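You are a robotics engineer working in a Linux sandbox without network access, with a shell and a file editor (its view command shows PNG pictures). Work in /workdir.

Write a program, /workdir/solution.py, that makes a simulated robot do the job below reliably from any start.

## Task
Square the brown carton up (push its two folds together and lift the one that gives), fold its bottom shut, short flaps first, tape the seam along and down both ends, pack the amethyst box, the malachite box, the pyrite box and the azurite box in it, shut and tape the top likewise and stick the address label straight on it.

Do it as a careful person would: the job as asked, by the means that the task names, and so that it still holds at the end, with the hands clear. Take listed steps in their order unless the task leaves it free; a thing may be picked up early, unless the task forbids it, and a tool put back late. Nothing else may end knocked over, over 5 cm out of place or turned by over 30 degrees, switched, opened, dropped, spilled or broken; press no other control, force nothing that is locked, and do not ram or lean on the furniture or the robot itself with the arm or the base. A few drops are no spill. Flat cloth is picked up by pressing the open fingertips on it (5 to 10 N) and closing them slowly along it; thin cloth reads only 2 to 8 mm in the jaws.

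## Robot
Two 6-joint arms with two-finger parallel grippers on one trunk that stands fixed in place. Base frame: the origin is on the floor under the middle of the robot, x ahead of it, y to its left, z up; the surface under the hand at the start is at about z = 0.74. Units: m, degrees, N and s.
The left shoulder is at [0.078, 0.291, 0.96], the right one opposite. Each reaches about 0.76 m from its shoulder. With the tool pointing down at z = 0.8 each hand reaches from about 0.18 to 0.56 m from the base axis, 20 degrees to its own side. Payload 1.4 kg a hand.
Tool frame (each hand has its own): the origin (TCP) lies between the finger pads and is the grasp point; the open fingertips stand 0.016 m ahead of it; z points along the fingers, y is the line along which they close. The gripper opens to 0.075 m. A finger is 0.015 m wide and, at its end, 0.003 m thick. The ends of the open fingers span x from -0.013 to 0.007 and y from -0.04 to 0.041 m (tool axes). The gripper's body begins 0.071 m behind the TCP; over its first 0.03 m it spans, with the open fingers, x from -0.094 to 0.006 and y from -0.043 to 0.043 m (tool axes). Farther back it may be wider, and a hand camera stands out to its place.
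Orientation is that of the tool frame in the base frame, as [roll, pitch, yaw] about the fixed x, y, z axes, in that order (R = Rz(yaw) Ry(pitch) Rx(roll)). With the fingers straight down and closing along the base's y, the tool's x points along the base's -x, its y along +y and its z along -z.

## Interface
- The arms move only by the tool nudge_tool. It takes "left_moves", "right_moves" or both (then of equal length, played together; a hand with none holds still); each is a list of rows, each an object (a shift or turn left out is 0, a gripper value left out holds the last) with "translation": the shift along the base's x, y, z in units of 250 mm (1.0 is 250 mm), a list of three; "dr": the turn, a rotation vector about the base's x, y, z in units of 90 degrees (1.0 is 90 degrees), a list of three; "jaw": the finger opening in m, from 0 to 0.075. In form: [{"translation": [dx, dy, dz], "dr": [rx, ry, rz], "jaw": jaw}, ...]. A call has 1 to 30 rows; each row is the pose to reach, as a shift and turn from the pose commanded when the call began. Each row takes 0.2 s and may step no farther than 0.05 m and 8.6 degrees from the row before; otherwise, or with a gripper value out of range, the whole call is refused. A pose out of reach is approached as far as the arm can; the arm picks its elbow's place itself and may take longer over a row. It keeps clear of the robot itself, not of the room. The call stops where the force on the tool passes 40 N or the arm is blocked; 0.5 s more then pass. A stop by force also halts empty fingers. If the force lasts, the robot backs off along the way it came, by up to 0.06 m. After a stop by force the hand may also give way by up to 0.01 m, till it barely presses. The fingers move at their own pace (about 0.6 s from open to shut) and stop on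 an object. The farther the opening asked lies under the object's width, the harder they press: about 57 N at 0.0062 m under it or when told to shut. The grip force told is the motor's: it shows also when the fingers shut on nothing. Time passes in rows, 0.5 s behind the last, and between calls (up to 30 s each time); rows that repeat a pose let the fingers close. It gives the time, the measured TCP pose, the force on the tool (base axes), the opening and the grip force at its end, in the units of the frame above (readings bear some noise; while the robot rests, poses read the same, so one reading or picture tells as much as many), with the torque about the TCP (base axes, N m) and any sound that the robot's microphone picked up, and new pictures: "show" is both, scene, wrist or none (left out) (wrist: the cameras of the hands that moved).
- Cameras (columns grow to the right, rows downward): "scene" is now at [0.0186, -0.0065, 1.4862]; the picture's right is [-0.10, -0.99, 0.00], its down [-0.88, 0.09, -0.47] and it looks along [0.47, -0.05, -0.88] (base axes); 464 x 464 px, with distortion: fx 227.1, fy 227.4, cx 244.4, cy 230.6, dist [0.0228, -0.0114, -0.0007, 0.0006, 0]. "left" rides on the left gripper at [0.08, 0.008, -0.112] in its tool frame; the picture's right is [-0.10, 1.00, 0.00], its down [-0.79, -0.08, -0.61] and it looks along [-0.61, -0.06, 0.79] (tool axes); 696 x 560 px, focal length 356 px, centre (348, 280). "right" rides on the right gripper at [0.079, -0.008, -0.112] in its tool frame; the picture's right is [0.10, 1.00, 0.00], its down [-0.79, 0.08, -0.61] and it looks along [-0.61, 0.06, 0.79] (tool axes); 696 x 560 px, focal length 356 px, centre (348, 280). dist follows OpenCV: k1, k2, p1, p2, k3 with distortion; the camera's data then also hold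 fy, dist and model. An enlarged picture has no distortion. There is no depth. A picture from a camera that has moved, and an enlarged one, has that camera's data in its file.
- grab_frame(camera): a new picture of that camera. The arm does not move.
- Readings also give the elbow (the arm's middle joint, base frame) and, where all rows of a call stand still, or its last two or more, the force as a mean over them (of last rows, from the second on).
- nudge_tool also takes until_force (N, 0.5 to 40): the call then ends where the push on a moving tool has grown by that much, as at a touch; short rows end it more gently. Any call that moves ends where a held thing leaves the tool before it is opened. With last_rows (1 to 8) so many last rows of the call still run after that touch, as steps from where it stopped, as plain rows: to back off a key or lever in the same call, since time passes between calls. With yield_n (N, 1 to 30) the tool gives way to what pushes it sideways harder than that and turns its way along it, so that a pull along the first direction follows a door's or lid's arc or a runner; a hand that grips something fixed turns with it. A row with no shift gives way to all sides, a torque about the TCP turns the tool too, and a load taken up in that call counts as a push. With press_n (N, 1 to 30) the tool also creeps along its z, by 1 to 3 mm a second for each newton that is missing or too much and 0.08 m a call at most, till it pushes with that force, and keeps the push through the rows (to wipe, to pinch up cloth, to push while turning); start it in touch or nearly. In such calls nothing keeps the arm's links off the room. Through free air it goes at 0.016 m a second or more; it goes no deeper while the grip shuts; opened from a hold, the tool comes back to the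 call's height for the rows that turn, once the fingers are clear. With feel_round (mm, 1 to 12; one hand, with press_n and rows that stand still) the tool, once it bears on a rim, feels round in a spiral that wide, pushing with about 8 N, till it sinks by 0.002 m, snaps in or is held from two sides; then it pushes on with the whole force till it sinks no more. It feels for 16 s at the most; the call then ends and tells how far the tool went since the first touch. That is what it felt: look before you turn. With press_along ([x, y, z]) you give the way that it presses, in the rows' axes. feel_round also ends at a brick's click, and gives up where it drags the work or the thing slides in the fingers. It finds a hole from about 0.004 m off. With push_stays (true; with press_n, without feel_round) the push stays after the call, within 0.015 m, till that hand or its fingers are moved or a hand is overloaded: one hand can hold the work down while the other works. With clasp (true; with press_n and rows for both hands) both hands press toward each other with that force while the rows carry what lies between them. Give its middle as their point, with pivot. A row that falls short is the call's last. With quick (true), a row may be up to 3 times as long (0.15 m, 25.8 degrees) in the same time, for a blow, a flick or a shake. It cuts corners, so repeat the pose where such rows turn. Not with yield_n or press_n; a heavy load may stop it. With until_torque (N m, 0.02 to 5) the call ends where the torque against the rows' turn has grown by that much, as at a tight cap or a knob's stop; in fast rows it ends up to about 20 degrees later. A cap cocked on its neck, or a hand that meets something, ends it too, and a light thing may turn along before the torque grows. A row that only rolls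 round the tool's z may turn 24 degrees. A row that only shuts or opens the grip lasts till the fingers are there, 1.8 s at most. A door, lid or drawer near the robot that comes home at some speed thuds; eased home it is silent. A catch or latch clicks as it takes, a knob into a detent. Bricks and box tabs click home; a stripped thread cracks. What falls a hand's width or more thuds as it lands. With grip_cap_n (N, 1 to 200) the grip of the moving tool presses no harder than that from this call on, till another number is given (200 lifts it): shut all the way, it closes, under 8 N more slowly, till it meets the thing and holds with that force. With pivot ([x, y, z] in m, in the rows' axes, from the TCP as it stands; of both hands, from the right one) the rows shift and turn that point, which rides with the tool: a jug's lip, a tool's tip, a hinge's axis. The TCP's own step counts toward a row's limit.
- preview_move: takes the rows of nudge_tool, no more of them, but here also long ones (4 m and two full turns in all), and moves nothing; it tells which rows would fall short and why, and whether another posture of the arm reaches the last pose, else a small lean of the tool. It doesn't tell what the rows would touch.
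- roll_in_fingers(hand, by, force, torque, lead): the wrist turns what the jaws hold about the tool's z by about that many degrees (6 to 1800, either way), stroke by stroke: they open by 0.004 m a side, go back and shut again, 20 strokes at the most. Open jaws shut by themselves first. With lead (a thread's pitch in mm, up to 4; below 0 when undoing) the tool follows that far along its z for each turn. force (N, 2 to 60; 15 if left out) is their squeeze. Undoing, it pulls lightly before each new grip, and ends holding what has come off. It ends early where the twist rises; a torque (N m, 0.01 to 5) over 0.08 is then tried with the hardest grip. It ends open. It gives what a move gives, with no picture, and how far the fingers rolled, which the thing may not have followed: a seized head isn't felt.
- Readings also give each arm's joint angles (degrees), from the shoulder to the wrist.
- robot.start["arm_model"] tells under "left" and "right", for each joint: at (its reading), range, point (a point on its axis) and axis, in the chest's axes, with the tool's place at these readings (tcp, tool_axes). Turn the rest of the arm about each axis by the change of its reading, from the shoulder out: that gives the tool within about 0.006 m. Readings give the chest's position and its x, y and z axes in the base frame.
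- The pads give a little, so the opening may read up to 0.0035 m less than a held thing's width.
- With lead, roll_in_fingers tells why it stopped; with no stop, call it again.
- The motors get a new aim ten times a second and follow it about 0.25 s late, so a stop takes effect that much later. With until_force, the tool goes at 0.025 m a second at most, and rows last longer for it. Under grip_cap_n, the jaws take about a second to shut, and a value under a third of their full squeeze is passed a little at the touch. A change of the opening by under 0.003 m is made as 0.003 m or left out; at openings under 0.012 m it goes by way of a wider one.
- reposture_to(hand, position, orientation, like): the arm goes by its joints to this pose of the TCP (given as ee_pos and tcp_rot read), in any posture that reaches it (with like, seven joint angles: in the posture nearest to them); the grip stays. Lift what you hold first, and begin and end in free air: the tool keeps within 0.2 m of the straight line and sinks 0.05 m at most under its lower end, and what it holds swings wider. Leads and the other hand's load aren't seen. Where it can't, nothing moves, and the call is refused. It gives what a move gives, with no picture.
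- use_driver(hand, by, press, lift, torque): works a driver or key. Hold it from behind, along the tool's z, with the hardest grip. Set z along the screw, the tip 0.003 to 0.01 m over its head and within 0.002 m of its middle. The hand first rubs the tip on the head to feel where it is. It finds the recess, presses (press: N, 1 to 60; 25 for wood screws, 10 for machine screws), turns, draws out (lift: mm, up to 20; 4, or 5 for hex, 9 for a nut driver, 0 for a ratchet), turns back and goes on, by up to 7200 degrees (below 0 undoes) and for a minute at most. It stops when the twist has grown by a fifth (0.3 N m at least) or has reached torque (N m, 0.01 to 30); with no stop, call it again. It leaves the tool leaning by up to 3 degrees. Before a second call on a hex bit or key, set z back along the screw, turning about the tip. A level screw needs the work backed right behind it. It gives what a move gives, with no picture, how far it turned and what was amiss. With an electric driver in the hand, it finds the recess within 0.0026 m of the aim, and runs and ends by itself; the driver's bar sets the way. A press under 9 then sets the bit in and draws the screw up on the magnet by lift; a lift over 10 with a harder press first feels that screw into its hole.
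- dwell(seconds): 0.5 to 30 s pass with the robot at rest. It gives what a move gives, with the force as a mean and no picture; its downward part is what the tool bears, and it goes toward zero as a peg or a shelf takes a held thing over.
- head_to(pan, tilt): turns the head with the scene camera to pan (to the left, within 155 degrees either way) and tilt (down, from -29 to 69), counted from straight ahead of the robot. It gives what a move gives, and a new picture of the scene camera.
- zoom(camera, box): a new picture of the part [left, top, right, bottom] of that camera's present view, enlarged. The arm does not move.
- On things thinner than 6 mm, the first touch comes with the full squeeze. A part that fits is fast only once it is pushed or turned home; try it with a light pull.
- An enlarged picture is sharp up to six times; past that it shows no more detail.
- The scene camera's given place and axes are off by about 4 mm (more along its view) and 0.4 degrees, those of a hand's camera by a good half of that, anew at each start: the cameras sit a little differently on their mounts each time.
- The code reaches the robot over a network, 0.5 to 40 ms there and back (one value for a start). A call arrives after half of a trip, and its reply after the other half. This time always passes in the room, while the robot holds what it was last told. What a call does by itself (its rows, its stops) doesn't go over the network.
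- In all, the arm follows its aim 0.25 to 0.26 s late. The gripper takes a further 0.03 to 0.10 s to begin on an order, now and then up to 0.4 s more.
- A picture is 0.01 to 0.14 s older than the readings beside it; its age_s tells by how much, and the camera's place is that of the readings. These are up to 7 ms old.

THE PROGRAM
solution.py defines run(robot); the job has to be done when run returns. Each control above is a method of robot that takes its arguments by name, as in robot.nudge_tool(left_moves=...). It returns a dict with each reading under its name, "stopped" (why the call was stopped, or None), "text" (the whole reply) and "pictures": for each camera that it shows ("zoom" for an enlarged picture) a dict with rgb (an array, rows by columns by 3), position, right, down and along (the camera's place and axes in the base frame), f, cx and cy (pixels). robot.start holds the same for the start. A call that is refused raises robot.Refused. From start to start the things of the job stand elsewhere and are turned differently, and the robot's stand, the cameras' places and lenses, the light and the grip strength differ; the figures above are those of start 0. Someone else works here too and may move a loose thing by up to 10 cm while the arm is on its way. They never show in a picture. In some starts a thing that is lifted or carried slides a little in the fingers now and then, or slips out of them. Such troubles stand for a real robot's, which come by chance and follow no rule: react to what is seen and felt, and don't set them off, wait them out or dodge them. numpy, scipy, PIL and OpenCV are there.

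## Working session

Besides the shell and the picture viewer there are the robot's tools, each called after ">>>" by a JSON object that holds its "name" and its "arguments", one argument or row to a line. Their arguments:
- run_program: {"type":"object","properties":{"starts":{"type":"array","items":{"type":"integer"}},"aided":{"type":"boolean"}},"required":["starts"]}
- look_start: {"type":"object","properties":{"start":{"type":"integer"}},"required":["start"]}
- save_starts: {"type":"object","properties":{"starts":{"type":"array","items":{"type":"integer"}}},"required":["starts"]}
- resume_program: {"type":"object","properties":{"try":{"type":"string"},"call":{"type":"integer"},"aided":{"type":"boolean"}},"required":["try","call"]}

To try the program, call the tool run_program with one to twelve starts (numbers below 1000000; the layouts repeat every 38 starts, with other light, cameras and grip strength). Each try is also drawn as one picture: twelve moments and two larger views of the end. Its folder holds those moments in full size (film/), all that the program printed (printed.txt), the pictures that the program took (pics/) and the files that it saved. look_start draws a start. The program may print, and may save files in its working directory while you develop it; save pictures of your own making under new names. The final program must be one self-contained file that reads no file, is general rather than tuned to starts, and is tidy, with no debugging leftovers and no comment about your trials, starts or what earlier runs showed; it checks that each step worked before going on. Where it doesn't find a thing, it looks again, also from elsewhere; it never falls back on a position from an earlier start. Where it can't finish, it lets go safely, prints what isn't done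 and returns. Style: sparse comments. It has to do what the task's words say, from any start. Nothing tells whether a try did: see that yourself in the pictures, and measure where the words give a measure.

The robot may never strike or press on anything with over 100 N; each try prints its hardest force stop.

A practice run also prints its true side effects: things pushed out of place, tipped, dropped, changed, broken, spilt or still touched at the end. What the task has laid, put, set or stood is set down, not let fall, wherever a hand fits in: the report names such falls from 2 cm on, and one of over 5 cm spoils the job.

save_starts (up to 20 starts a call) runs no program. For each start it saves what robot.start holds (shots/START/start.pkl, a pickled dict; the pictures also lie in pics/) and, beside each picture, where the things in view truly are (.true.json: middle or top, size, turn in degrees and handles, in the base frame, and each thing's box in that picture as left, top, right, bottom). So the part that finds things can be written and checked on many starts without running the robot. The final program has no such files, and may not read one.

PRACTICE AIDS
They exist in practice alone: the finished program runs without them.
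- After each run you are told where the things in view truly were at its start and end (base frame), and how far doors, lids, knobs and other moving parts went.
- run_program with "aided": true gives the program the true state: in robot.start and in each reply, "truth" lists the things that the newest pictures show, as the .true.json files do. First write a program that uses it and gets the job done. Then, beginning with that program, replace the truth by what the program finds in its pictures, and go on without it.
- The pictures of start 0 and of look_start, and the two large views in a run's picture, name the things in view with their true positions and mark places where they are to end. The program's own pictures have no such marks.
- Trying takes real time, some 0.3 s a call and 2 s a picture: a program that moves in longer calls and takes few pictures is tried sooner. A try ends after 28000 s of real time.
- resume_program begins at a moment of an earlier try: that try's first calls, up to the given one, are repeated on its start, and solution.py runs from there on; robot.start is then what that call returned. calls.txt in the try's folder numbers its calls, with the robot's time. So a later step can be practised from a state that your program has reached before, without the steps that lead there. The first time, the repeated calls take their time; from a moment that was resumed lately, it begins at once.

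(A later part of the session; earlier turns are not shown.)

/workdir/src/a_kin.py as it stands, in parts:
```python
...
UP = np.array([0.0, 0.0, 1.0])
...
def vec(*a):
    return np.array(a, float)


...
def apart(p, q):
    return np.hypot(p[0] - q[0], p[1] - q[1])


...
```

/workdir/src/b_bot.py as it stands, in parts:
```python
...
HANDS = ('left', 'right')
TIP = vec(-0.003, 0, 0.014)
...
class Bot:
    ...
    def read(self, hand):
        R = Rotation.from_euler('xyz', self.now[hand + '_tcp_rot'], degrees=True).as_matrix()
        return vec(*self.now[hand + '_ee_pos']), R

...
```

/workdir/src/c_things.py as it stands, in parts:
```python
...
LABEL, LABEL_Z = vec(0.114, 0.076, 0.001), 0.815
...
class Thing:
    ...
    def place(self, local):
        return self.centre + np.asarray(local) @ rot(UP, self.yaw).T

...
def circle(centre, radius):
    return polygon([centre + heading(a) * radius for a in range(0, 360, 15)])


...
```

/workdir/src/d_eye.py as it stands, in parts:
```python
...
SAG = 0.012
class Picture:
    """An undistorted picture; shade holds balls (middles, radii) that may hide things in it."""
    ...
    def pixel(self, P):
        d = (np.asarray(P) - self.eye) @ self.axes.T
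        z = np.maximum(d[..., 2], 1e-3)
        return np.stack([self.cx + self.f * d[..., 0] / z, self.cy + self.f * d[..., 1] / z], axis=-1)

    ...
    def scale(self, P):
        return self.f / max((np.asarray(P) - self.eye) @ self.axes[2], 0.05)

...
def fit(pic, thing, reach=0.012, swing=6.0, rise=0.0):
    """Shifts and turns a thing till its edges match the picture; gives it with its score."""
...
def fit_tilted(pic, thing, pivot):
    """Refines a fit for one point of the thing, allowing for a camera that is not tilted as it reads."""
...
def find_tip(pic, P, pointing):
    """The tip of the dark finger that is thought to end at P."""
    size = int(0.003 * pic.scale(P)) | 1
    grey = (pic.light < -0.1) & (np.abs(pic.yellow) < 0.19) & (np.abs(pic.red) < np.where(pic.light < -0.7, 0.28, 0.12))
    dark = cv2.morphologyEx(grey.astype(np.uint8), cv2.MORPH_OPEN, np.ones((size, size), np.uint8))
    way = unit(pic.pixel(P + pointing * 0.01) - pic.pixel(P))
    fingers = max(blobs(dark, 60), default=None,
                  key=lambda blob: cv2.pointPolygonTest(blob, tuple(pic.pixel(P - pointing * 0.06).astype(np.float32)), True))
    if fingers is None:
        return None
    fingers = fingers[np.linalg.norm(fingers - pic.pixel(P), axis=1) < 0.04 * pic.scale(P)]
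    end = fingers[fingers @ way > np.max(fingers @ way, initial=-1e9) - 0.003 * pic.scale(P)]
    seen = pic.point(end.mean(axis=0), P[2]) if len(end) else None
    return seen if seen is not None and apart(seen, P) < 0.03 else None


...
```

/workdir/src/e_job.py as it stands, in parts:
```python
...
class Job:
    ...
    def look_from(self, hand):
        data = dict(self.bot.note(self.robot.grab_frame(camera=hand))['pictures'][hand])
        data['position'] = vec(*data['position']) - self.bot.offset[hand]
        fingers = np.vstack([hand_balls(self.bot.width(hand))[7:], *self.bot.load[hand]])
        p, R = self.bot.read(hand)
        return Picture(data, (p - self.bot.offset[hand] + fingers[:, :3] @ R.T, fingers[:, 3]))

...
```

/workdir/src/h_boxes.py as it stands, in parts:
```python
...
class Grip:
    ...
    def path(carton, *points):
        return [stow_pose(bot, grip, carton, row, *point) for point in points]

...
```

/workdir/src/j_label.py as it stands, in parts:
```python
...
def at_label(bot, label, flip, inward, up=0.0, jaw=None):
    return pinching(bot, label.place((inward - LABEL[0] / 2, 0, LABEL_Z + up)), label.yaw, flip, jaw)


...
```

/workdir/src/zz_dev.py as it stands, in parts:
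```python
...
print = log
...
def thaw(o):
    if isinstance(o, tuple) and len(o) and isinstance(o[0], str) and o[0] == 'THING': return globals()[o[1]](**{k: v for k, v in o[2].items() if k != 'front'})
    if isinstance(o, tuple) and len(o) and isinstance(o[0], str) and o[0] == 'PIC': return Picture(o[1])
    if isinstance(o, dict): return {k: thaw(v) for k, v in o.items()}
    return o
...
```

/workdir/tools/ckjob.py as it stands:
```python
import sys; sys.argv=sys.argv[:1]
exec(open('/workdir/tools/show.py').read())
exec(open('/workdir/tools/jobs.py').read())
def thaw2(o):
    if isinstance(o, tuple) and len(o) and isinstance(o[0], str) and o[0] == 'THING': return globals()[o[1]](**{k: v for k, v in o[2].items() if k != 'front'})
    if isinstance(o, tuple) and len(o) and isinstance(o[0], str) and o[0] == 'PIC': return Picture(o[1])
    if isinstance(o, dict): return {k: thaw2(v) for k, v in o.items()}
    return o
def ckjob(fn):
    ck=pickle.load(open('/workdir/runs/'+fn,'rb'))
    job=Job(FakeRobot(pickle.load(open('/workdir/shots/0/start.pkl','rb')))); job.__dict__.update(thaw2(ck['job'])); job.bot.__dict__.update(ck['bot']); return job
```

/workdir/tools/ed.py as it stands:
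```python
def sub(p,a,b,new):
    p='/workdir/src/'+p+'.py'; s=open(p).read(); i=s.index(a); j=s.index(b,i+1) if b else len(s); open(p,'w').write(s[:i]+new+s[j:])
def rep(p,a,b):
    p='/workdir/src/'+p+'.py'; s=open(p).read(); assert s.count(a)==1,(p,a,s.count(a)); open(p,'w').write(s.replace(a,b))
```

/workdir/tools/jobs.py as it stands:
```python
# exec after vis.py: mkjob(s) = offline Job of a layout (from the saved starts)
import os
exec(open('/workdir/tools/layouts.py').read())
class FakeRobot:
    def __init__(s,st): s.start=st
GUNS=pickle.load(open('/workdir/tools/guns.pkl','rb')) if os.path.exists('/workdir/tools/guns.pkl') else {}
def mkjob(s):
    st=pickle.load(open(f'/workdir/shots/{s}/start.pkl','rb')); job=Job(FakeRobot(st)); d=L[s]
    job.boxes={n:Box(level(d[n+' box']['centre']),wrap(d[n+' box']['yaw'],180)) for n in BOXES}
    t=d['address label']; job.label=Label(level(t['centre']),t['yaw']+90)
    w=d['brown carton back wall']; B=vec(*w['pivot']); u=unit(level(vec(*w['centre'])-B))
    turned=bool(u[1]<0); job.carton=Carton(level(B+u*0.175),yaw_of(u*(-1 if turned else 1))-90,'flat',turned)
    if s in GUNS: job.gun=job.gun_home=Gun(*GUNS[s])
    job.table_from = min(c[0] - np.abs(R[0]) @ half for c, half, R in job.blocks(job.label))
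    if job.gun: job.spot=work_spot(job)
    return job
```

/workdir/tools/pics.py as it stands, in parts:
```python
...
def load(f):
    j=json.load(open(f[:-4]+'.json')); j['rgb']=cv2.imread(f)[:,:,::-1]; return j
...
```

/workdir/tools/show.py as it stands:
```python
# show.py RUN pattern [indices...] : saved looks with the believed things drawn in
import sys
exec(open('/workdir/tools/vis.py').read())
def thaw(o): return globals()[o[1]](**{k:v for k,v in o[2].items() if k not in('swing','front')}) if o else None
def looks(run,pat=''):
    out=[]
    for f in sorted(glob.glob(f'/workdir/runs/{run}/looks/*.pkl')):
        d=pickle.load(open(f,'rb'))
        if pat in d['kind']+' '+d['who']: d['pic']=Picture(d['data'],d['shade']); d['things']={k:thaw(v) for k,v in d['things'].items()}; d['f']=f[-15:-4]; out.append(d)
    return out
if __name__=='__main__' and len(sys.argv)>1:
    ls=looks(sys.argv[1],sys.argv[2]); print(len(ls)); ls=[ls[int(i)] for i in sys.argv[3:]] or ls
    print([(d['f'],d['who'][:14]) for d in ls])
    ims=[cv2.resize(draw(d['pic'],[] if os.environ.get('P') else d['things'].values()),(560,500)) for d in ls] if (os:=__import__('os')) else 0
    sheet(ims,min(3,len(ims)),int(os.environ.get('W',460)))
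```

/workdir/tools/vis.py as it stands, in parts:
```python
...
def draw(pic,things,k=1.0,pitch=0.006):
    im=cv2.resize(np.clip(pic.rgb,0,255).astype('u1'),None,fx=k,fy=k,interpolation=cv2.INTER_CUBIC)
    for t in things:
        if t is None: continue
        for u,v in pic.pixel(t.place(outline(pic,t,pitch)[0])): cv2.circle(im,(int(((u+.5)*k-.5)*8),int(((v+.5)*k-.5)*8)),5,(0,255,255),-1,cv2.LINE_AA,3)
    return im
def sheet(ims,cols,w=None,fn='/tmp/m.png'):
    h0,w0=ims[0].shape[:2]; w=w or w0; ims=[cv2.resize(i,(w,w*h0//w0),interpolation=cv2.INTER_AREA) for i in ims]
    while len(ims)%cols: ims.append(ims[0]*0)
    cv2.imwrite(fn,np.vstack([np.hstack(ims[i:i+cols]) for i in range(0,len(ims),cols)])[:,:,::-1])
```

```bash
cd /workdir && cat src/j_label.py; awk '$1>=1261 && $1<=1300' runs/119_start153/moves.txt | cut -c1-170; grep -n -i "force on the tool" runs/119_start153/calls.txt | cut -c1-400; grep -h "   label " runs/1[01]*/log.txt | cut -c1-60 | sort | awk '{printf "%s;", $0}' | sed 's/   label//g'
```

```text
# ------------------------------------------------------------------- label

NEARING = ((-0.035, 0.03, 0.03), (-0.03, 0.015, 0.03), (-0.018, 0.01, 0.03), (0.016, -0.008, 0.03))
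PEELING = ((0.012, 0.002), (0, 0.007), (-0.02, 0.012), (-0.045, 0.03), (-0.075, 0.06), (-0.095, 0.1))
LAYING = ((0.02, 0.085), (0.022, 0.07), (0.012, 0.05), (0.004, 0.03), (0, 0.012), (0, 0.006))


def pinching(bot, P, yaw, flip, jaw):
    """The left hand slanting down to P with one finger over the other; flip tells which."""
    return {'left': bot.pose('left', P, frame(heading(yaw) * cos(36) - UP * sin(36), -UP * flip), jaw, vec(-0.003, 0, 0.016))}


def at_label(bot, label, flip, inward, up=0.0, jaw=None):
    return pinching(bot, label.place((inward - LABEL[0] / 2, 0, LABEL_Z + up)), label.yaw, flip, jaw)


def label_place(job, carton, right=0.0, up=0.0):
    """A point over the label's place, between the seam and the carton's front wall."""
    return carton.at(right, 0.02 * job.label_side, up + 0.002)


def laying(job, carton, flip, right, up, jaw=None, twist=0.0):
    return pinching(job.bot, label_place(job, carton, right - 0.04, up), carton.yaw - 90 - twist, flip, jaw)


def pressing(job, carton, right, up, force=0.0):
    return {'right': job.bot.pose('right', label_place(job, carton, right, up), down(carton.yaw / 2, 10, 25), 0, force=-UP * force)}


def plan_label(job):
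    """Where the carton should stand, and the flip of the hand, so that the label can be both taken and laid."""
    bot, others = job.bot, job.blocks(job.carton) + job.gun_home.blocks()
    taking = {flip: [at_label(bot, job.label, flip, *where)['left'] for where in NEARING + PEELING] for flip in (1, -1)}
    reach = {flip: min(room('left', pose) for pose in poses) for flip, poses in taking.items()}
    swept = {flip: bot.sweep(*({'left': pose} for pose in poses)) for flip, poses in taking.items()}

    def margin(carton, flip):
        least = min(reach[flip], 1000 * gap(*swept[flip], carton.blocks()) - 6)
        if least < -8:
            return least
        goals = [laying(job, carton, flip, *where, twist=twist) for where in (LAYING[0], (-0.08, 0.06)) for twist in (-5, 5)]
        least = min(least, least_room(*goals, pressing(job, carton, 0.035, 0.035), pressing(job, carton, -0.04, 0.035)))
        if carton is job.carton or least < 0:
            return least
        clasp = Clasp(carton.middle, carton.yaw, best_pitch(bot, job.carton, carton))
        return min(least, clasp.reach(bot), 1000 * gap(*bot.sweep(clasp.goal(bot, out=0.03)), others),
                   1000 * gap(level(carton.centre, 0.78)[None], 0.13, others))
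    places = [replace(job.carton, centre=job.spot + vec(x, y, 0), yaw=yaw) for x in np.arange(-0.03, 0.1, 0.03)
              for y in np.arange(0, -0.14, -0.025) for yaw in (0, 20, 30) if job.spot[0] + x > job.table_from + 0.08]
    places.sort(key=lambda carton: apart(carton.centre, job.spot) + carton.yaw / 600)
    rated = []
    for plan in itertools.product([job.carton, *places], (1, -1)):
        rated.append((margin(*plan), plan))
        if rated[-1][0] >= min(7, max(reach.values())):
            break
    return max(rated, key=lambda r: r[0])[1]


def take_label(job):
    bot = job.bot

    def at(label, *where):
        return at_label(bot, label, job.label_flip, *where)
    for _ in range(3):
        job.park()
        job.label = job.find('label', find_label, job.label, 0.35)
        there, job.label_flip = plan_label(job)
        print('   plan', mm(there.centre), round(there.yaw), job.label_flip)
        if there is not job.carton:
            job.spot = level(there.centre)
            straighten(job, there.yaw, 5)
            job.park()
        job.travel(at(job.label, *NEARING[0]))
        bot.go(at(job.label, *NEARING[1]))
        bot.settle('left')
        seen, score = fit(job.look_from('left'), job.label, 0.018, 10, 0.014)
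        print('   label', round(score, 2), mm(seen.centre - job.label.centre), round(seen.yaw - job.label.yaw))
        if score > 0.5:
            break
    else:
        raise Trouble('the label does not stay put')
    bot.go(at(seen, *NEARING[2]))
    bot.settle('left')
    pic = job.look_from('left')
    seen = fit_tilted(pic, fit(pic, seen, 0.008, 4, 0.008)[0], vec(-LABEL[0] / 2, 0, LABEL_Z))
    inward, up, jaw = NEARING[3]
    for less in (0, 0.008):
        bot.go(at(seen, inward - less, up + less / 2, jaw), step=0.008, hold=1)
        bot.settle('left')
        if bot.grip('left', 0, rows=6, grip_cap_n=200) < 0.003:
            break
        bot.grip('left', jaw)
    else:
        raise Trouble('the fingers catch on the feeder')
    job.label_state = 'held'
    bot.go(*[at(seen, *where) for where in PEELING], step=0.01)


def check_label_is_off(job):
    label = find_label([job.look(level(job.label.centre, LABEL_Z), 0.3)])
    if label is not None and not label.differs(job.label, 0.03, 15):
        job.label_state = 'on its feeder'
        raise Trouble('the label did not come off its feeder')


def lay_label(job):
    """Lays it along the seam; the right hand presses it on before the left lets go."""
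    bot, twist = job.bot, 0.0

    def lay(right, up, jaw=None):
        return laying(job, job.carton, job.label_flip, right, up, jaw, twist)
    job.travel(lay(0.02, 0.09), pace=0.025)
    bot.settle('left')
    check_label_is_off(job)
    job.see_carton()
    job.travel(lay(*LAYING[0]))
    bot.settle('left')
    # With the other flip the gripper hides the label.
    if job.label_flip > 0:
        twist = np.clip(held_label_twist(job.look(job.carton.at(0, 0, 0.05), 0.3), bot.point('left'), job.carton.yaw - 90), -5, 5)
    print('   twist', round(twist, 1))
    bot.go(*[lay(*where) for where in LAYING[1:]], step=0.008)
    job.label_state = 'laid'
    press_label(job, 0.035)
    bot.go(lay(0, 0.008, 0.01), hold=3)
    bot.go(lay(-0.04, 0.012), step=0.006)
    bot.go(lay(-0.08, 0.06))


def press_label(job, right):
    job.bot.go({'right': job.bot.shifted('right', UP * 0.05)})
    job.travel(pressing(job, job.carton, right, 0.035))
    job.bot.go(pressing(job, job.carton, right, 0.004), pressing(job, job.carton, right, 0, 5), step=0.012)


def stick_label(job):
    if job.label_state == 'on its feeder':
        take_label(job)
    if job.label_state == 'held':
        lay_label(job)
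    job.park('left')
    for right in (0, -0.04):
        press_label(job, right)
    job.bot.go({'right': job.bot.shifted('right', UP * 0.07)})
    job.park()
    check_label_is_off(job)
    label = find_label([job.see_carton()], job.carton.hinge + 0.003)
    print('   stuck', label and (mm(label.centre - job.carton.centre), round(label.yaw - job.carton.yaw)))
    if label is None or apart(label.centre, label_place(job, job.carton)) > 0.035 or abs(wrap(label.yaw - job.carton.yaw + 90, 180)) > 10:
        raise Trouble('the label is not straight on the carton')
1261 travel<travel<park<end_is_tape l[148 506 927] e[5 -4 -3] w38 r[144 -481 929] e[3 -0 -2] w75   C[366 -85 790] y-85 t90 W? B?/90/?/? T?/102/?/91 
1262 travel<travel<park<take_label< l[148 506 927] e[5 -4 -3] w38 r[144 -480 929] e[2 -0 -2] w75   C[366 -85 790] y-85 t90 W? B?/90/?/? T?/102/?/91 
1266 travel<travel<take_label<stick l[484 173 842] e[4 -4 -4] w30   C[366 -85 790] y-85 t90 W89 B90/?/90/90 T93/?/88/91 
1266 take_label<stick_label l[486 174 825] e[1 -3 -6] w30   C[366 -85 790] y-85 t90 W89 B90/?/90/90 T93/?/88/91 
1267 settle<take_label<stick_label l[487 176 830] e[2 -0 -1] w30   C[366 -85 790] y-85 t90 W89 B90/?/90/90 T93/?/88/91 
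1268 take_label<stick_label l[511 189 844] e[2 -3 6] w30   C[366 -85 790] y-85 t90 W89 B90/?/90/90 T93/?/88/91 
1269 settle<take_label<stick_label l[510 192 839] e[1 -0 1] w30   C[366 -85 790] y-85 t90 W89 B90/?/90/90 T93/?/88/91 
1271 take_label<stick_label l[528 193 829] e[0 0 0] w30   C[366 -85 790] y-85 t90 W89 B90/?/90/90 T93/?/88/91 
1272 draw_back<try_to<let_go_safely l[527 194 829] e[-1 0 -4] w30   C[366 -85 790] y-85 t90 W89 B90/?/90/90 T93/?/88/91 
1273 grip<draw_back<try_to<let_go_s l[527 194 830] e[-2 0 -4] w42   C[366 -85 790] y-85 t90 W89 B90/?/90/90 T93/?/88/91 
1275 draw_back<try_to<let_go_safely l[488 193 859] e[0 1 -3] w42   C[366 -85 790] y-85 t90 W89 B90/?/90/90 T93/?/88/91 
1276 draw_back<try_to<let_go_safely l[485 193 897] e[-2 1 -5] w42   C[366 -85 790] y-85 t90 W89 B90/?/90/90 T93/?/88/91 
1277 draw_back<try_to<let_go_safely r[144 -480 932] e[0 1 -2] w75   C[366 -85 790] y-85 t90 W89 B90/?/90/90 T93/?/88/91 
1280 travel<travel<park<try_to<let_ l[145 510 927] e[2 0 -4] w42 r[142 -480 931] e[0 0 0] w75   C[366 -85 790] y-85 t90 W? B?/?/?/? T?/102/?/91 
1281 settle<try_to<let_go_safely<re l[143 510 931] e[-1 0 0] w42   C[366 -85 790] y-85 t90 W? B?/?/?/? T?/102/?/91 
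1282 travel<travel<park<look_round< l[143 511 931] e[-1 0 0] w42 r[142 -480 931] e[0 0 0] w75   C[366 -85 790] y-85 t90 W? B?/?/?/? T?/102/?/91 
1283 travel<travel<park<take_label< l[143 511 931] e[-1 0 0] w42 r[142 -480 931] e[0 0 0] w75   C[366 -85 790] y-85 t90 W? B?/?/?/? T?/102/?/91 
1287 travel<travel<take_label<stick l[479 177 849] e[-1 -0 3] w30   C[366 -85 790] y-85 t90 W89 B90/?/90/90 T93/?/88/91 
1288 take_label<stick_label l[481 177 832] e[-4 0 1] w30   C[366 -85 790] y-85 t90 W89 B90/?/90/90 T93/?/88/91 
1288 settle<take_label<stick_label l[486 177 833] e[1 0 1] w30   C[366 -85 790] y-85 t90 W89 B90/?/90/90 T93/?/88/91 
1289 take_label<stick_label l[504 187 842] e[1 -0 1] w30   C[366 -85 790] y-85 t90 W89 B90/?/90/90 T93/?/88/91 
1291 take_label<stick_label l[527 188 829] e[1 1 1] w30   C[366 -85 790] y-85 t90 W89 B90/?/90/90 T93/?/88/91 
1293 grip<take_label<stick_label l[537 184 850] e[11 -2 21] w0   C[366 -85 790] y-85 t90 W89 B90/?/90/90 T93/?/88/91 
1298 take_label<stick_label l[415 185 934] e[0 1 -1] w0   C[366 -85 790] y-85 t90 W89 B90/?/90/90 T93/?/88/91 
 0.67 [6 13 15] 2; 0.69 [12 18 12] 2; 0.69 [5 18 17] 3; 0.69 [8 9 6] 3; 0.73 [1 14 23] 3; 0.73 [17 6 -5] 2; 0.74 [11 1 -20] 2; 0.76 [-14 9 14] 2; 0.76 [-3 3 8] 1; 0.76 [13 6 -5] 1; 0.77 [8 4 -4] 3; 0.78 [-21 10 18] 2; 0.78 [-5 -3 8] -2; 0.78 [0 -1 -3] 1; 0.79 [-2 8 19] 1; 0.79 [8 3 -18] 0; 0.79 [9 2 -17] 0; 0.8 [-5 3 6] 2; 0.8 [-5 6 2] 0; 0.82 [-8 -5 15] -4; 0.84 [-4 3 6] 0; 0.84 [-6 4 1] 0; 0.85 [6 2 -3] -1; 0.85 [7 1 4] -1; 0.86 [-1 -8 -9] -2; 0.86 [7 -0 -15] 1; 0.86 [8 -4 -14] -2; 0.87 [-5 0 0] 0; 0.88 [5 3 -5] 0; 0.89 [-5 2 3] 0; 0.89 [3 -6 -2] -2; [-0 0 -1] 1; [-1 -0 5] 1; [-1 -4 2] -2; [-1 0 -0] 1; [-1 4 -5] 0; [-3 2 4] 0; [-3 3 -7] -2; [-4 -1 5] -1; [-6 -1 4] -1; [-6 -5 3] -2; [0 -2 2] -1; [0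 -3 0] -1; [0 1 -0] 1; [1 0 1] 0; [1 1 -2] -2; [10 -4 -7] 0; [2 0 -0] 0; [4 -1 -2] 0; [5 -0 -2] 0; [7 2 -5] -1;
```

```bash
cd /workdir && cat > /tmp/b.py <<'EOF'
exec(open('/workdir/tools/ckjob.py').read())
ims=[]
for run in ('119_start153','119_start164'):
  ls=[d for d in looks(run) if d['kind']=='left' and 'take_label' in d['who']]
  for a,b in zip(ls[::2],ls[1::2]):
    lab=a['things']['label']; seen,s=fit(a['pic'],lab,0.018,10,0.014)
    s2,sc=fit(b['pic'],seen,0.008,4,0.008); s3=fit_tilted(b['pic'],s2,vec(-LABEL[0]/2,0,LABEL_Z))
    t=[t for t in b['now']['truth'] if t['name']=='address label'][0]
    e=lambda l: l.place((-LABEL[0]/2,0,LABEL_Z)).round(4)
    print(run,b['f'],round(s,2),round(sc,2),e(lab),e(seen),e(s2),e(s3),'true',t['centre'],t['yaw'],b['offset']['left'])
    im=draw(b['pic'],[s2])
    ims+=[draw(a['pic'],[seen]),im]
sheet(ims,2,696)
EOF
python3 /tmp/b.py
```

```text
119_start153 01269.1_132 0.69 0.64 [0.5166 0.1776 0.815 ] [0.529  0.1933 0.8269] [0.5289 0.1938 0.8206] [0.5341 0.1967 0.8164] true [0.574, 0.171, 0.815] -89.0 [ 0.0001 -0.0245  0.    ]
119_start153 01289.2_139 0.67 0.63 [0.5166 0.1776 0.815 ] [0.5224 0.1888 0.8304] [0.5139 0.1873 0.8326] [0.5114 0.1864 0.8347] true [0.574, 0.171, 0.815] -89.0 [ 0.0001 -0.0245  0.    ]
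119_start164 01199.8_126 0.89 0.89 [0.5016 0.1008 0.815 ] [0.5041 0.097  0.8128] [0.5024 0.0967 0.8143] [0.5035 0.0964 0.8133] true [0.554, 0.106, 0.815] -81.0 [-0.0018 -0.0013  0.    ]
```

View /tmp/m.png

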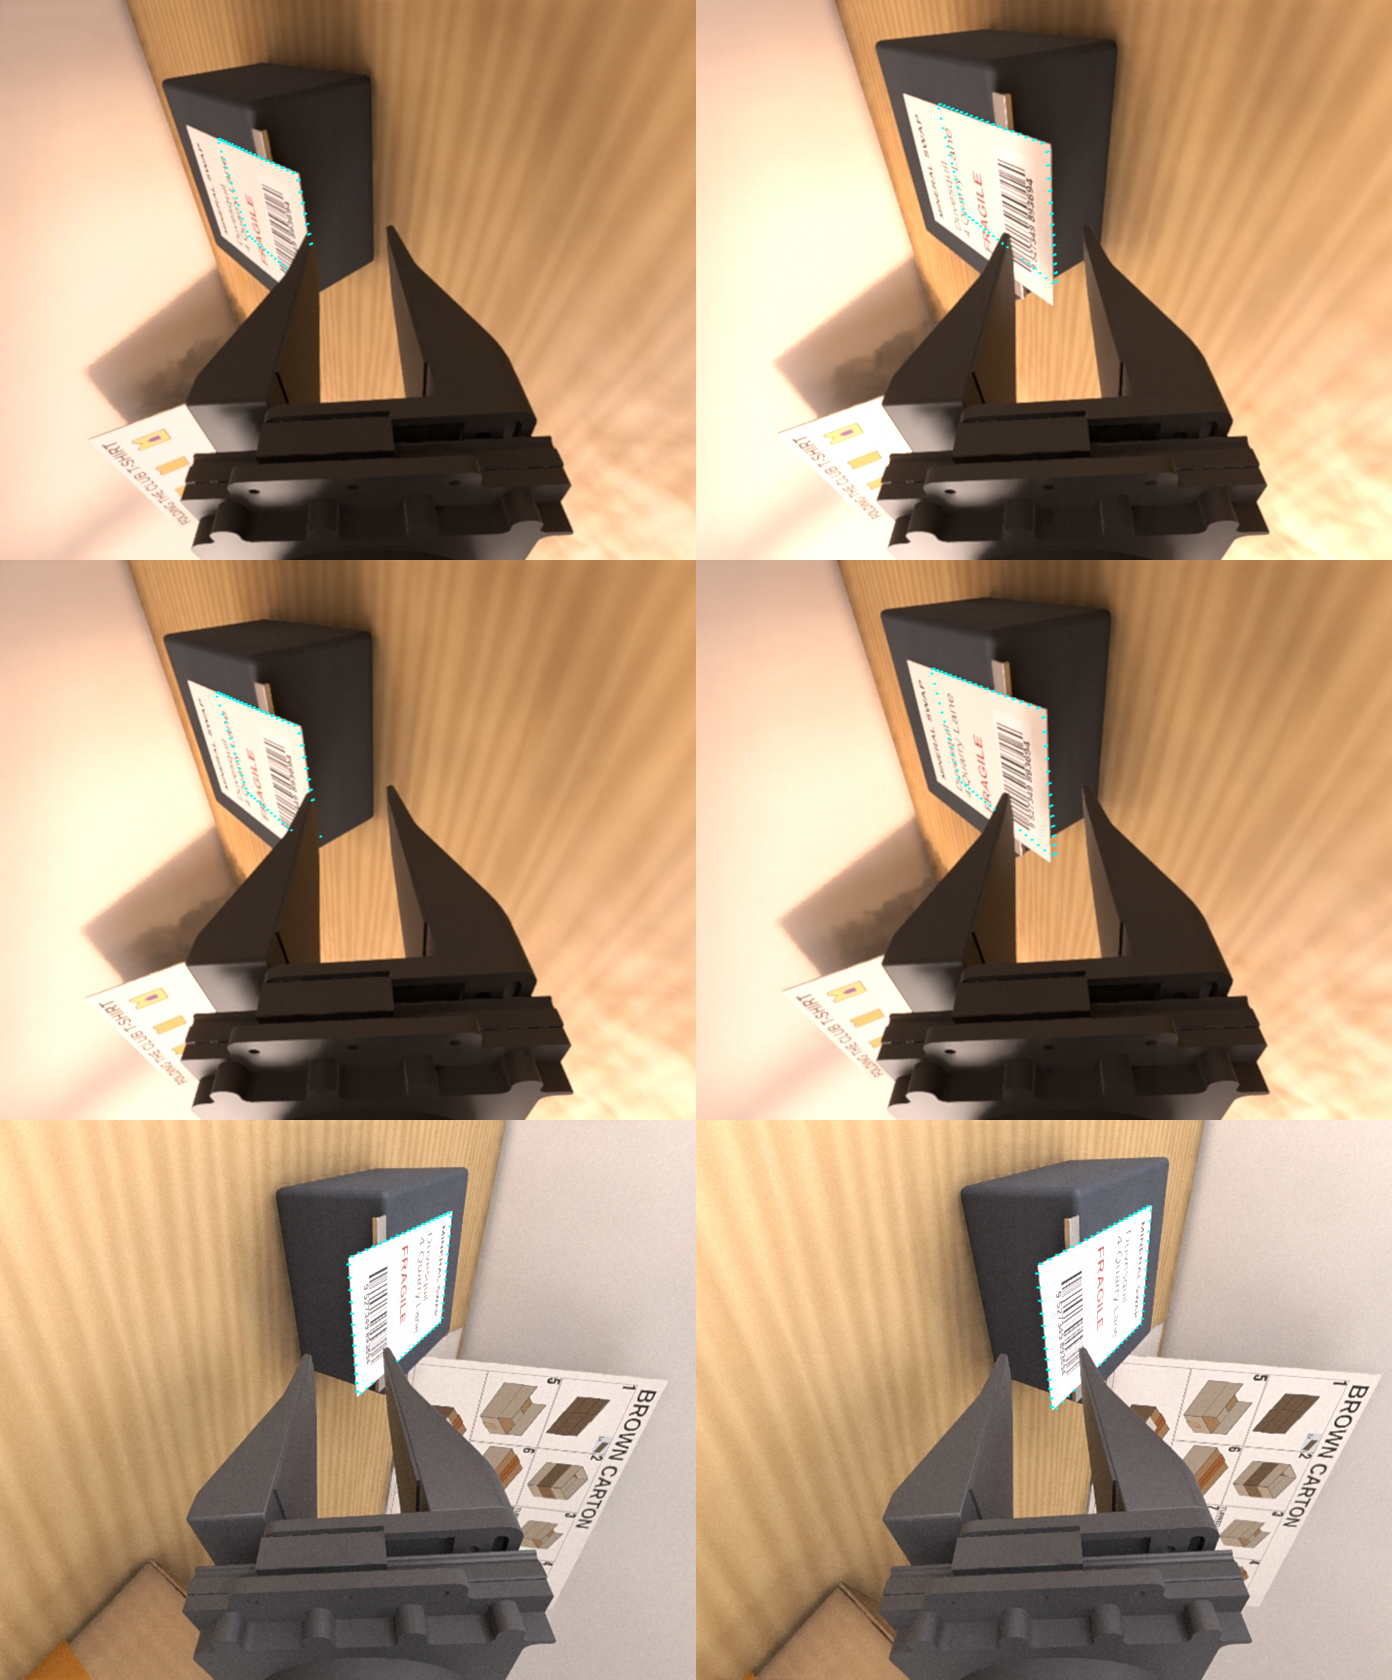

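```bash
cd /workdir && for d in runs/119_*; do echo "$d $(grep -h -E '^  cam|offsets' $d/log.txt | cut -c1-40 | tr '\n' ' ')"; done; cat > /tmp/b.py <<'EOF'
exec(open('/workdir/tools/ckjob.py').read())
ims=[]
for run in ('119_start153',):
  for d in looks(run,'calibrate'):
    pic=d['pic']; im=np.clip(pic.rgb,0,255).astype('u1').copy()
    grey = (pic.light < -0.1) & (np.abs(pic.yellow) < 0.19) & (np.abs(pic.red) < np.where(pic.light < -0.7, 0.28, 0.12))
    im2=im.copy(); im2[grey]=(255,0,255)
    for h in HANDS:
        R=Rotation.from_euler('xyz',d['now'][h+'_tcp_rot'],degrees=True).as_matrix(); P=vec(*d['now'][h+'_ee_pos'])+R@TIP-UP*SAG
        s=find_tip(pic,P,R[:,2]); print(h,None if s is None else ((P-s)*1000).round())
        cv2.circle(im,tuple(pic.pixel(P).astype(int)),4,(255,0,0),-1)
        if s is not None: cv2.circle(im,tuple(pic.pixel(s).astype(int)),4,(0,255,255),-1)
    ims+=[im,im2]
sheet(ims[::2]+ims[1::2],len(ims)//2,500)
EOF
python3 /tmp/b.py
```

```text
runs/119_start150   cam [3 -2] flat [401 -134] 11 False sp   offsets [4 -3 0] [1 1 0] 
runs/119_start153   cam [-2 -9] flat [459 -134] 7 False sp   offsets [0 -24 0] [2 -5 0] 
runs/119_start157   cam [5 -0] flat [398 -232] -25 False s   offsets [6 -6 0] [5 6 0] 
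runs/119_start161   cam [-6 -4] flat [403 -299] -3 False s   offsets [-3 -7 0] [-7 -0 0] 
runs/119_start164   cam [-2 -3] flat [377 -174] 21 False s   offsets [-2 -1 0] [-5 5 0] 
runs/119_start168   cam [-3 7] flat [422 -200] 22 False sp   offsets [-1 -2 0] [-2 6 0] 
runs/119_start171   cam [4 -2] flat [381 -286] 12 False sp   offsets [7 3 0] [5 3 0] 
runs/119_start175   cam [1 -3] flat [352 -59] 40 False spo   offsets [2 -6 0] [-2 1 0] 
runs/119_start179   cam [-1 2] flat [431 -157] 0 False spo   offsets [1 6 0] [-5 5 0] 
runs/119_start182   cam [-2 9] flat [312 -183] 22 False sp   offsets [1 12 0] [-1 8 0] 
runs/119_start184   cam [-7 -3] flat [487 -203] 0 False sp   offsets [-6 -3 0] [-7 1 0] 
runs/119_start187   cam [3 -2] flat [420 -82] 20 False spo   offsets [2 -11 0] [4 0 0] 
left [ -1. -25.   0.]
right [ 2. -5.  0.]
left [  1. -20.   0.]
right [ 2. -8.  0.]
left [  0. -24.   0.]
right [ 2. -5.  0.]
```

View /tmp/m.png

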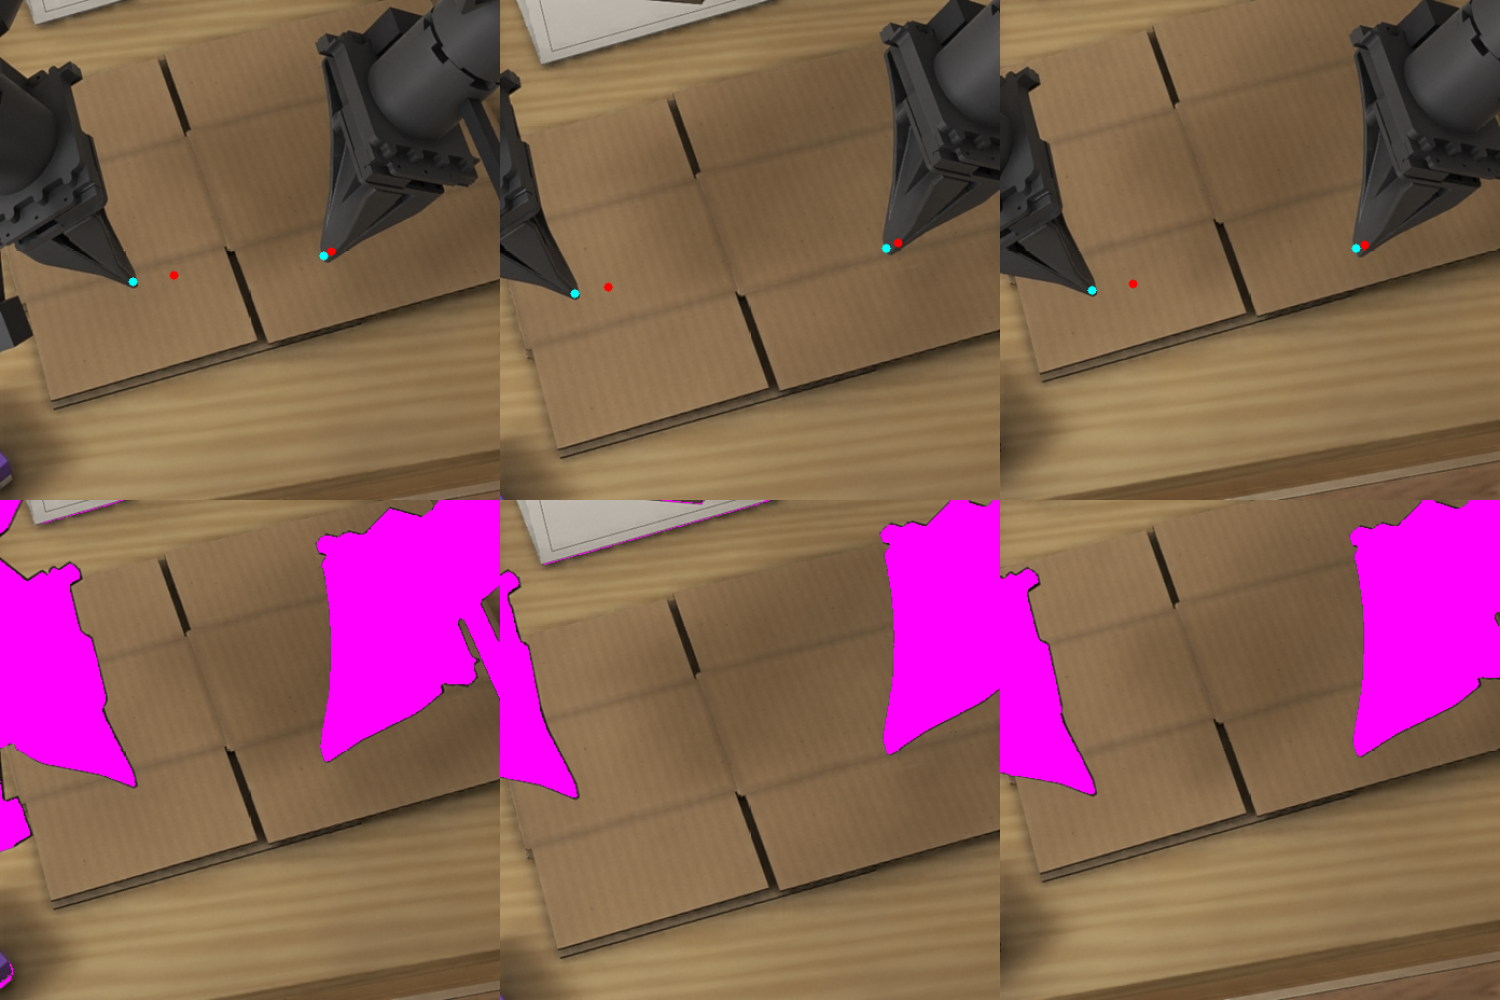

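```bash
cd /workdir && cat > /tmp/b.py <<'EOF'
exec(open('/workdir/tools/ckjob.py').read())
import os
e=lambda l: l.place((-LABEL[0]/2,0,LABEL_Z))
mm=lambda v: np.round(v*1000).astype(int)
for run in sorted(os.listdir('/workdir/runs')):
  if int(run[:3])<96 or not os.path.isdir(f'/workdir/runs/{run}/looks'): continue
  ls=[]
  for f in sorted(glob.glob(f'/workdir/runs/{run}/looks/*.pkl'))[-25:]:
    d=pickle.load(open(f,'rb'))
    if d['kind']=='left' and 'take_label' in d['who']: d['pic']=Picture(d['data'],d['shade']); ls.append(d)
  for a,b in zip(ls[::2],ls[1::2]):
    lab=thaw(a['things']['label']); seen,s=fit(a['pic'],lab,0.018,10,0.014); t0=time.time()
    w,sw=fit(a['pic'],lab,0.036,10,0.028); t1=time.time()-t0
    s2,sc=fit(b['pic'],seen,0.008,4,0.008); s3=fit_tilted(b['pic'],s2,vec(-LABEL[0]/2,0,LABEL_Z))
    w2,wc=fit(b['pic'],w,0.016,5,0.012); w3=fit_tilted(b['pic'],w2,vec(-LABEL[0]/2,0,LABEL_Z))
    print(run,f'{s:.2f} {sc:.2f} | {sw:.2f} {wc:.2f} {t1:.1f}s',mm(e(w)-e(lab)),mm(e(w3)-e(w)),'diff',mm(e(w3)-e(s3)),round(w3.yaw-s3.yaw))
EOF
python3 /tmp/b.py
```

```text
099_start29 0.70 0.71 | 0.70 0.71 0.3s [  3   3 -11] [1 0 2] diff [0 0 0] 0
100_start5 0.76 0.79 | 0.76 0.79 0.3s [-13   7  14] [11 -1 -7] diff [0 0 0] 0
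108_start13 0.85 0.85 | 0.85 0.85 0.3s [7 2 4] [ 0 -1 -1] diff [0 0 0] 0
108_start16 0.84 0.84 | 0.84 0.84 0.3s [-6  4  1] [ 4  1 -2] diff [0 0 0] 0
108_start19 0.86 0.84 | 0.86 0.84 0.3s [ 0 -7 -9] [ 1 -1  1] diff [0 0 0] 0
108_start23 0.87 0.83 | 0.87 0.83 0.3s [-5  0  0] [ 4 -1 -2] diff [0 0 0] 0
108_start28 0.77 0.76 | 0.77 0.76 0.4s [ 7  2 -4] [-2 -2  2] diff [0 0 0] 0
108_start31 0.76 0.79 | 0.76 0.79 0.3s [-3  2  8] [ 6  4 -5] diff [0 0 0] 0
108_start32 0.88 0.85 | 0.88 0.78 0.3s [ 5  3 -5] [ 4  1 -2] diff [ 2  1 -1] 0
108_start35 0.73 0.70 | 0.77 0.71 0.3s [-20  14  24] [18  2 -9] diff [0 0 0] 0
108_start36 0.76 0.73 | 0.76 0.73 0.3s [13  5 -5] [-6  1  4] diff [0 0 0] 0
108_start37 0.79 0.76 | 0.79 0.76 0.3s [-3  7 19] [ 0  4 -5] diff [0 0 0] 0
109_start44 0.69 0.68 | 0.69 0.68 0.3s [8 6 6] [-6 -1  3] diff [0 0 0] 0
109_start47 0.84 0.81 | 0.84 0.81 0.3s [-4  3  6] [ 1 -2  0] diff [0 0 0] 0
109_start49 0.78 0.88 | 0.78 0.88 0.3s [-4 -2  8] [-1  0  0] diff [0 0 0] 0
109_start53 0.89 0.88 | 0.89 0.88 0.3s [-5  2  3] [0 0 0] diff [0 0 0] 0
109_start55 0.74 0.75 | 0.75 0.75 0.3s [ 18  -2 -25] [-6  0  7] diff [0 0 0] 0
109_start56 0.82 0.80 | 0.82 0.80 0.3s [-8 -1 15] [-3  2  4] diff [0 0 0] 0
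109_start60 0.80 0.83 | 0.80 0.83 0.3s [-6  1  6] [ 2  2 -2] diff [0 0 0] 0
109_start65 0.79 0.75 | 0.75 0.74 0.3s [ 15   4 -21] [-9 -2  8] diff [-1  0  0] 0
109_start68 0.86 0.83 | 0.86 0.83 0.3s [  7  -1 -15] [-4  0  5] diff [0 0 0] 0
119_start150 0.73 0.75 | 0.73 0.75 0.3s [16  4 -5] [-8  2  4] diff [0 0 0] 0
119_start153 0.69 0.64 | 0.73 0.65 0.3s [-25  -1  29] [ 7  4 -2] diff [-36 -16  27] -2
119_start153 0.67 0.63 | 0.72 0.66 0.3s [-19  -4  34] [ 2  7 -5] diff [-12  -5   9] 0
119_start157 0.78 0.78 | 0.78 0.78 0.3s [-21   8  18] [11 -1 -6] diff [0 0 0] 0
119_start161 0.78 0.80 | 0.78 0.80 0.3s [ 0 -2 -3] [-2 -1  1] diff [0 0 0] 0
119_start164 0.89 0.89 | 0.89 0.89 0.3s [ 3 -4 -2] [-1 -1  0] diff [0 0 0] 0
119_start168 0.80 0.80 | 0.80 0.80 0.3s [-5  6  2] [ 2  0 -1] diff [0 0 0] 0
119_start171 0.86 0.86 | 0.86 0.86 0.3s [ 10  -2 -14] [-2  0  1] diff [0 0 0] 0
119_start179 0.79 0.77 | 0.78 0.77 0.3s [ 14   3 -20] [-7 -2  6] diff [0 0 0] 0
119_start184 0.85 0.89 | 0.85 0.89 0.3s [ 6  2 -3] [-1 -1  0] diff [0 0 0] 0
119_start187 0.69 0.68 | 0.68 0.74 0.3s [-9  7 30] [  8   7 -11] diff [-1  0  1] 0
```

```bash
cd /workdir && python3 - <<'EOF'
exec(open('/workdir/tools/ed.py').read())
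rep('j_label', """        seen, score = fit(job.look_from('left'), job.label, 0.018, 10, 0.014)
""", """        seen, score = see_closely(job.label, 0.036, 10)
""")
rep('j_label', """    pic = job.look_from('left')
    seen = fit_tilted(pic, fit(pic, seen, 0.008, 4, 0.008)[0], vec(-LABEL[0] / 2, 0, LABEL_Z))
""", """    seen = see_closely(seen, 0.02, 5)[0]
""")
rep('j_label', """        return at_label(bot, label, job.label_flip, *where)
    for _ in range(3):""", """        return at_label(bot, label, job.label_flip, *where)

    def see_closely(label, reach, swing):
        pic = job.look_from('left')
        label, score = fit(pic, label, reach, swing, 0.8 * reach)
        return fit_tilted(pic, label, vec(-LABEL[0] / 2, 0, LABEL_Z)), score
    for _ in range(3):""")
rep('d_eye', "axis=1) < 0.04 * pic.scale(P)]", "axis=1) < 0.05 * pic.scale(P)]")
rep('d_eye', "apart(seen, P) < 0.03 else None", "apart(seen, P) < 0.038 else None")
EOF
cat > /tmp/b.py <<'EOF'
exec(open('/workdir/tools/ckjob.py').read())
import os
from multiprocessing import Pool
e=lambda l: l.place((-LABEL[0]/2,0,LABEL_Z))
mm=lambda v: np.round(v*1000).astype(int)
def one(run):
  out=[]; ls=[]
  for f in sorted(glob.glob(f'/workdir/runs/{run}/looks/*.pkl')):
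    d=pickle.load(open(f,'rb'))
    if d['kind']=='left' and 'take_label' in d['who']: d['pic']=Picture(d['data'],d['shade']); ls.append(d)
    if d['kind']=='right' and 'take_gun' in d['who']:
        pic=Picture(d['data'],d['shade']); g=thaw(d['things']['gun']); fl=g.lie=='flat'
        a,sa=fit(pic,g,0.022,10,0.012*fl); b,sb=fit(pic,g,0.034,10,0.024*fl)
        out.append(('gun',run,f[-15:-4],g.lie,round(float(sa),2),round(float(sb),2),mm(a.centre-g.centre),mm(b.centre-g.centre),np.linalg.norm(a.centre-b.centre)))
  for a,b in zip(ls[::2],ls[1::2]):
    lab=thaw(a['things']['label']); P=vec(-LABEL[0]/2,0,LABEL_Z)
    w=fit_tilted(a['pic'],fit(a['pic'],lab,0.036,10,0.029)[0],P); w3=fit_tilted(b['pic'],fit(b['pic'],w,0.02,5,0.016)[0],P)
    out.append(('label',run,mm(e(w)-e(lab)),mm(e(w3)-e(w))))
  return out
runs=[r for r in sorted(os.listdir('/workdir/runs')) if int(r[:3])>=105 and os.path.isdir(f'/workdir/runs/{r}/looks')]
res=sum(Pool(2).map(one,runs,1),[])
print(' ; '.join(f'{r[1][4:]} {r[2]} {r[3]}' for r in res if r[0]=='label'))
g=[r for r in res if r[0]=='gun']; print(len(g))
for r in g:
    if r[-1]>0.003: print(*r[1:-1])
EOF
time python3 /tmp/b.py
```

```text
start13 [6 2 3] [-1 -1 -1] ; start16 [-3  3  0] [1 1 0] ; start19 [ 0 -7 -8] [1 0 0] ; start23 [-2 -2 -2] [0 1 1] ; start28 [ 3  2 -2] [ 4 -2 -1] ; start31 [5 5 3] [-2 -1  1] ; start32 [ 7  4 -6] [ 0 -1  0] ; start35 [-8 17 18] [ 4 -2 -2] ; start36 [ 8  3 -2] [-4  2  3] ; start37 [ 2  8 17] [-2  3 -4] ; start44 [3 5 8] [0 0 0] ; start47 [-3  3  5] [ 0 -2  0] ; start49 [-5 -2  8] [-1  1  0] ; start53 [-4  2  2] [-1  1  1] ; start55 [  7   1 -15] [ 3 -2 -2] ; start56 [-3 -3 11] [0 0 2] ; start60 [-5  1  4] [0 2 0] ; start65 [  2   0 -12] [ 6  3 -1] ; start68 [  1   1 -10] [ 0 -2  1] ; start150 [8 3 0] [-1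  3  1] ; start153 [-27  -2  33] [ 9  5 -5] ; start153 [-27  -2  31] [ 7  4 -1] ; start157 [-9  7  9] [-5  1  5] ; start161 [-1 -1 -2] [-1 -1  0] ; start164 [ 2 -4 -2] [-1  0  1] ; start168 [-4  6  1] [1 0 0] ; start171 [ 10  -2 -14] [-2  1  1] ; start179 [  3  -1 -13] [3 2 0] ; start184 [ 5  2 -3] [-1 -1  0] ; start187 [-1  7 28] [-1  6 -8]
357
105_start11 00340.6_034 flat 0.77 0.67 [ 10 -10  -2] [27 -9 -9]
105_start15 00313.9_032 flat 0.83 0.76 [ 14   8 -11] [ 23   9 -17]
105_start15 00782.4_108 flat 0.44 0.47 [-20   6  12] [-18  -6  19]
105_start15 00813.9_114 flat 0.43 0.48 [-25   3  15] [-25  -8  20]
105_start15 00843.8_120 flat 0.44 0.46 [-22   6  15] [-22  -3  17]
105_start15 00874.3_126 flat 0.45 0.45 [-20   2  16] [-18  -4  16]
105_start15 00905.0_132 flat 0.44 0.47 [-25   3  17] [-26  -7  21]
105_start18 00395.5_052 flat 0.25 0.28 [ -7 -10  -7] [-25  36   6]
105_start18 00838.0_116 flat 0.3 0.29 [-19 -13 -19] [-30  -8  -8]
105_start18 00890.6_128 flat 0.33 0.35 [-23  -4  11] [-22   0  23]
105_start18 00915.7_134 flat 0.28 0.28 [-11 -23 -13] [-30 -10 -11]
105_start22 01240.7_156 flat 0.32 0.32 [-8 18 10] [-7 37 15]
105_start24 00339.9_037 flat 0.86 0.73 [ 15  13 -12] [ 32  17 -23]
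105_start26 00272.7_030 flat 0.73 0.76 [  6  17 -16] [ 23  21 -26]
108_start13 00337.7_036 flat 0.78 0.84 [  8   8 -14] [ 22   5 -23]
108_start13 01498.7_158 flat 0.76 0.75 [ 15  21 -14] [ 17  24 -16]
108_start13 01537.4_166 flat 0.78 0.82 [  4   9 -13] [ 22   6 -22]
108_start16 00324.1_033 flat 0.82 0.79 [ 19   9 -15] [ 25   8 -19]
108_start16 01739.5_197 flat 0.82 0.8 [ 11   9 -10] [ 28   8 -20]
108_start19 01265.3_131 flat 0.74 0.74 [ 13  15 -14] [ 24  26 -24]
108_start23 00788.0_083 flat 0.84 0.74 [  7   9 -13] [ 12  22 -22]
108_start28 00228.6_023 flat 0.85 0.78 [ 10   2 -14] [ 24   3 -22]
108_start28 00283.0_031 flat 0.87 0.75 [ -1   8 -10] [  6  29 -24]
108_start28 01271.3_142 flat 0.86 0.84 [  3   7 -10] [ 10  15 -16]
108_start31 00351.1_039 flat 0.81 0.75 [ 20  -2 -10] [ 27  -2 -14]
108_start31 01395.8_150 flat 0.85 0.69 [ 14   7 -12] [ 31  21 -23]
108_start35 00265.3_031 roller up 0.28 0.3 [27 23  0] [34 21  0]
108_start35 00365.4_051 flat 0.85 0.75 [-13   8 -10] [ 10  10 -19]
108_start37 00310.9_032 flat 0.83 0.77 [ 14   4 -15] [ 28   5 -23]
108_start37 01430.6_157 flat 0.84 0.74 [ 16   5 -15] [ 30   6 -24]
109_start53 00306.5_031 flat 0.76 0.7 [ 17   0 -12] [ 22   1 -15]
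109_start55 00114.6_025 flat 0.81 0.77 [ 11   0 -14] [ 18   4 -18]
109_start55 01283.1_144 flat 0.81 0.69 [  9  -1 -13] [ 25  11 -23]
109_start62 00029.7_010 flat 0.83 0.73 [ 13  -1 -11] [ 24   3 -19]
109_start64 00259.3_028 flat 0.72 0.77 [  6  15 -17] [ 23  20 -26]
109_start65 00301.1_035 flat 0.85 0.79 [ 12   4 -14] [ 27   6 -23]
109_start65 01208.2_133 flat 0.85 0.71 [  9   7 -12] [ 26  20 -24]
109_start72 00321.2_034 flat 0.6 0.64 [ 19 -18   5] [ -2 -17  14]
109_start72 00473.5_045 flat 0.72 0.73 [ 4 -1  9] [ 4 -1 13]
111_start100 00032.2_010 flat 0.86 0.8 [ 10   4 -12] [ 20   7 -18]
111_start102 00286.9_030 flat 0.72 0.75 [  2  18 -16] [ 22  24 -28]
119_start150 00238.4_024 flat 0.78 0.69 [-18 -19  -3] [-18 -21 -11]
119_start150 00358.9_038 flat 0.81 0.75 [ -3 -14  -5] [ -3 -20  -9]
119_start157 00293.3_031 flat 0.85 0.83 [  8   5 -14] [ 23   5 -23]
119_start157 00585.4_055 flat 0.8 0.77 [ 3 16 -7] [  9  25 -14]
119_start157 01402.3_144 flat 0.82 0.79 [ 11  17 -11] [ 15  21 -15]
119_start168 00315.1_034 flat 0.85 0.77 [ 13   7 -11] [ 27   7 -19]
119_start171 01515.0_219 flat 0.77 0.76 [ 14  15 -15] [ 17  18 -17]
119_start179 01389.7_144 flat 0.85 0.83 [  9   7 -10] [ 13  10 -13]
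119_start184 00331.6_038 flat 0.72 0.71 [18 -9 -7] [ 24  -9 -11]
real	4m52.075s
user	8m30.565s
sys	0m56.868s
```

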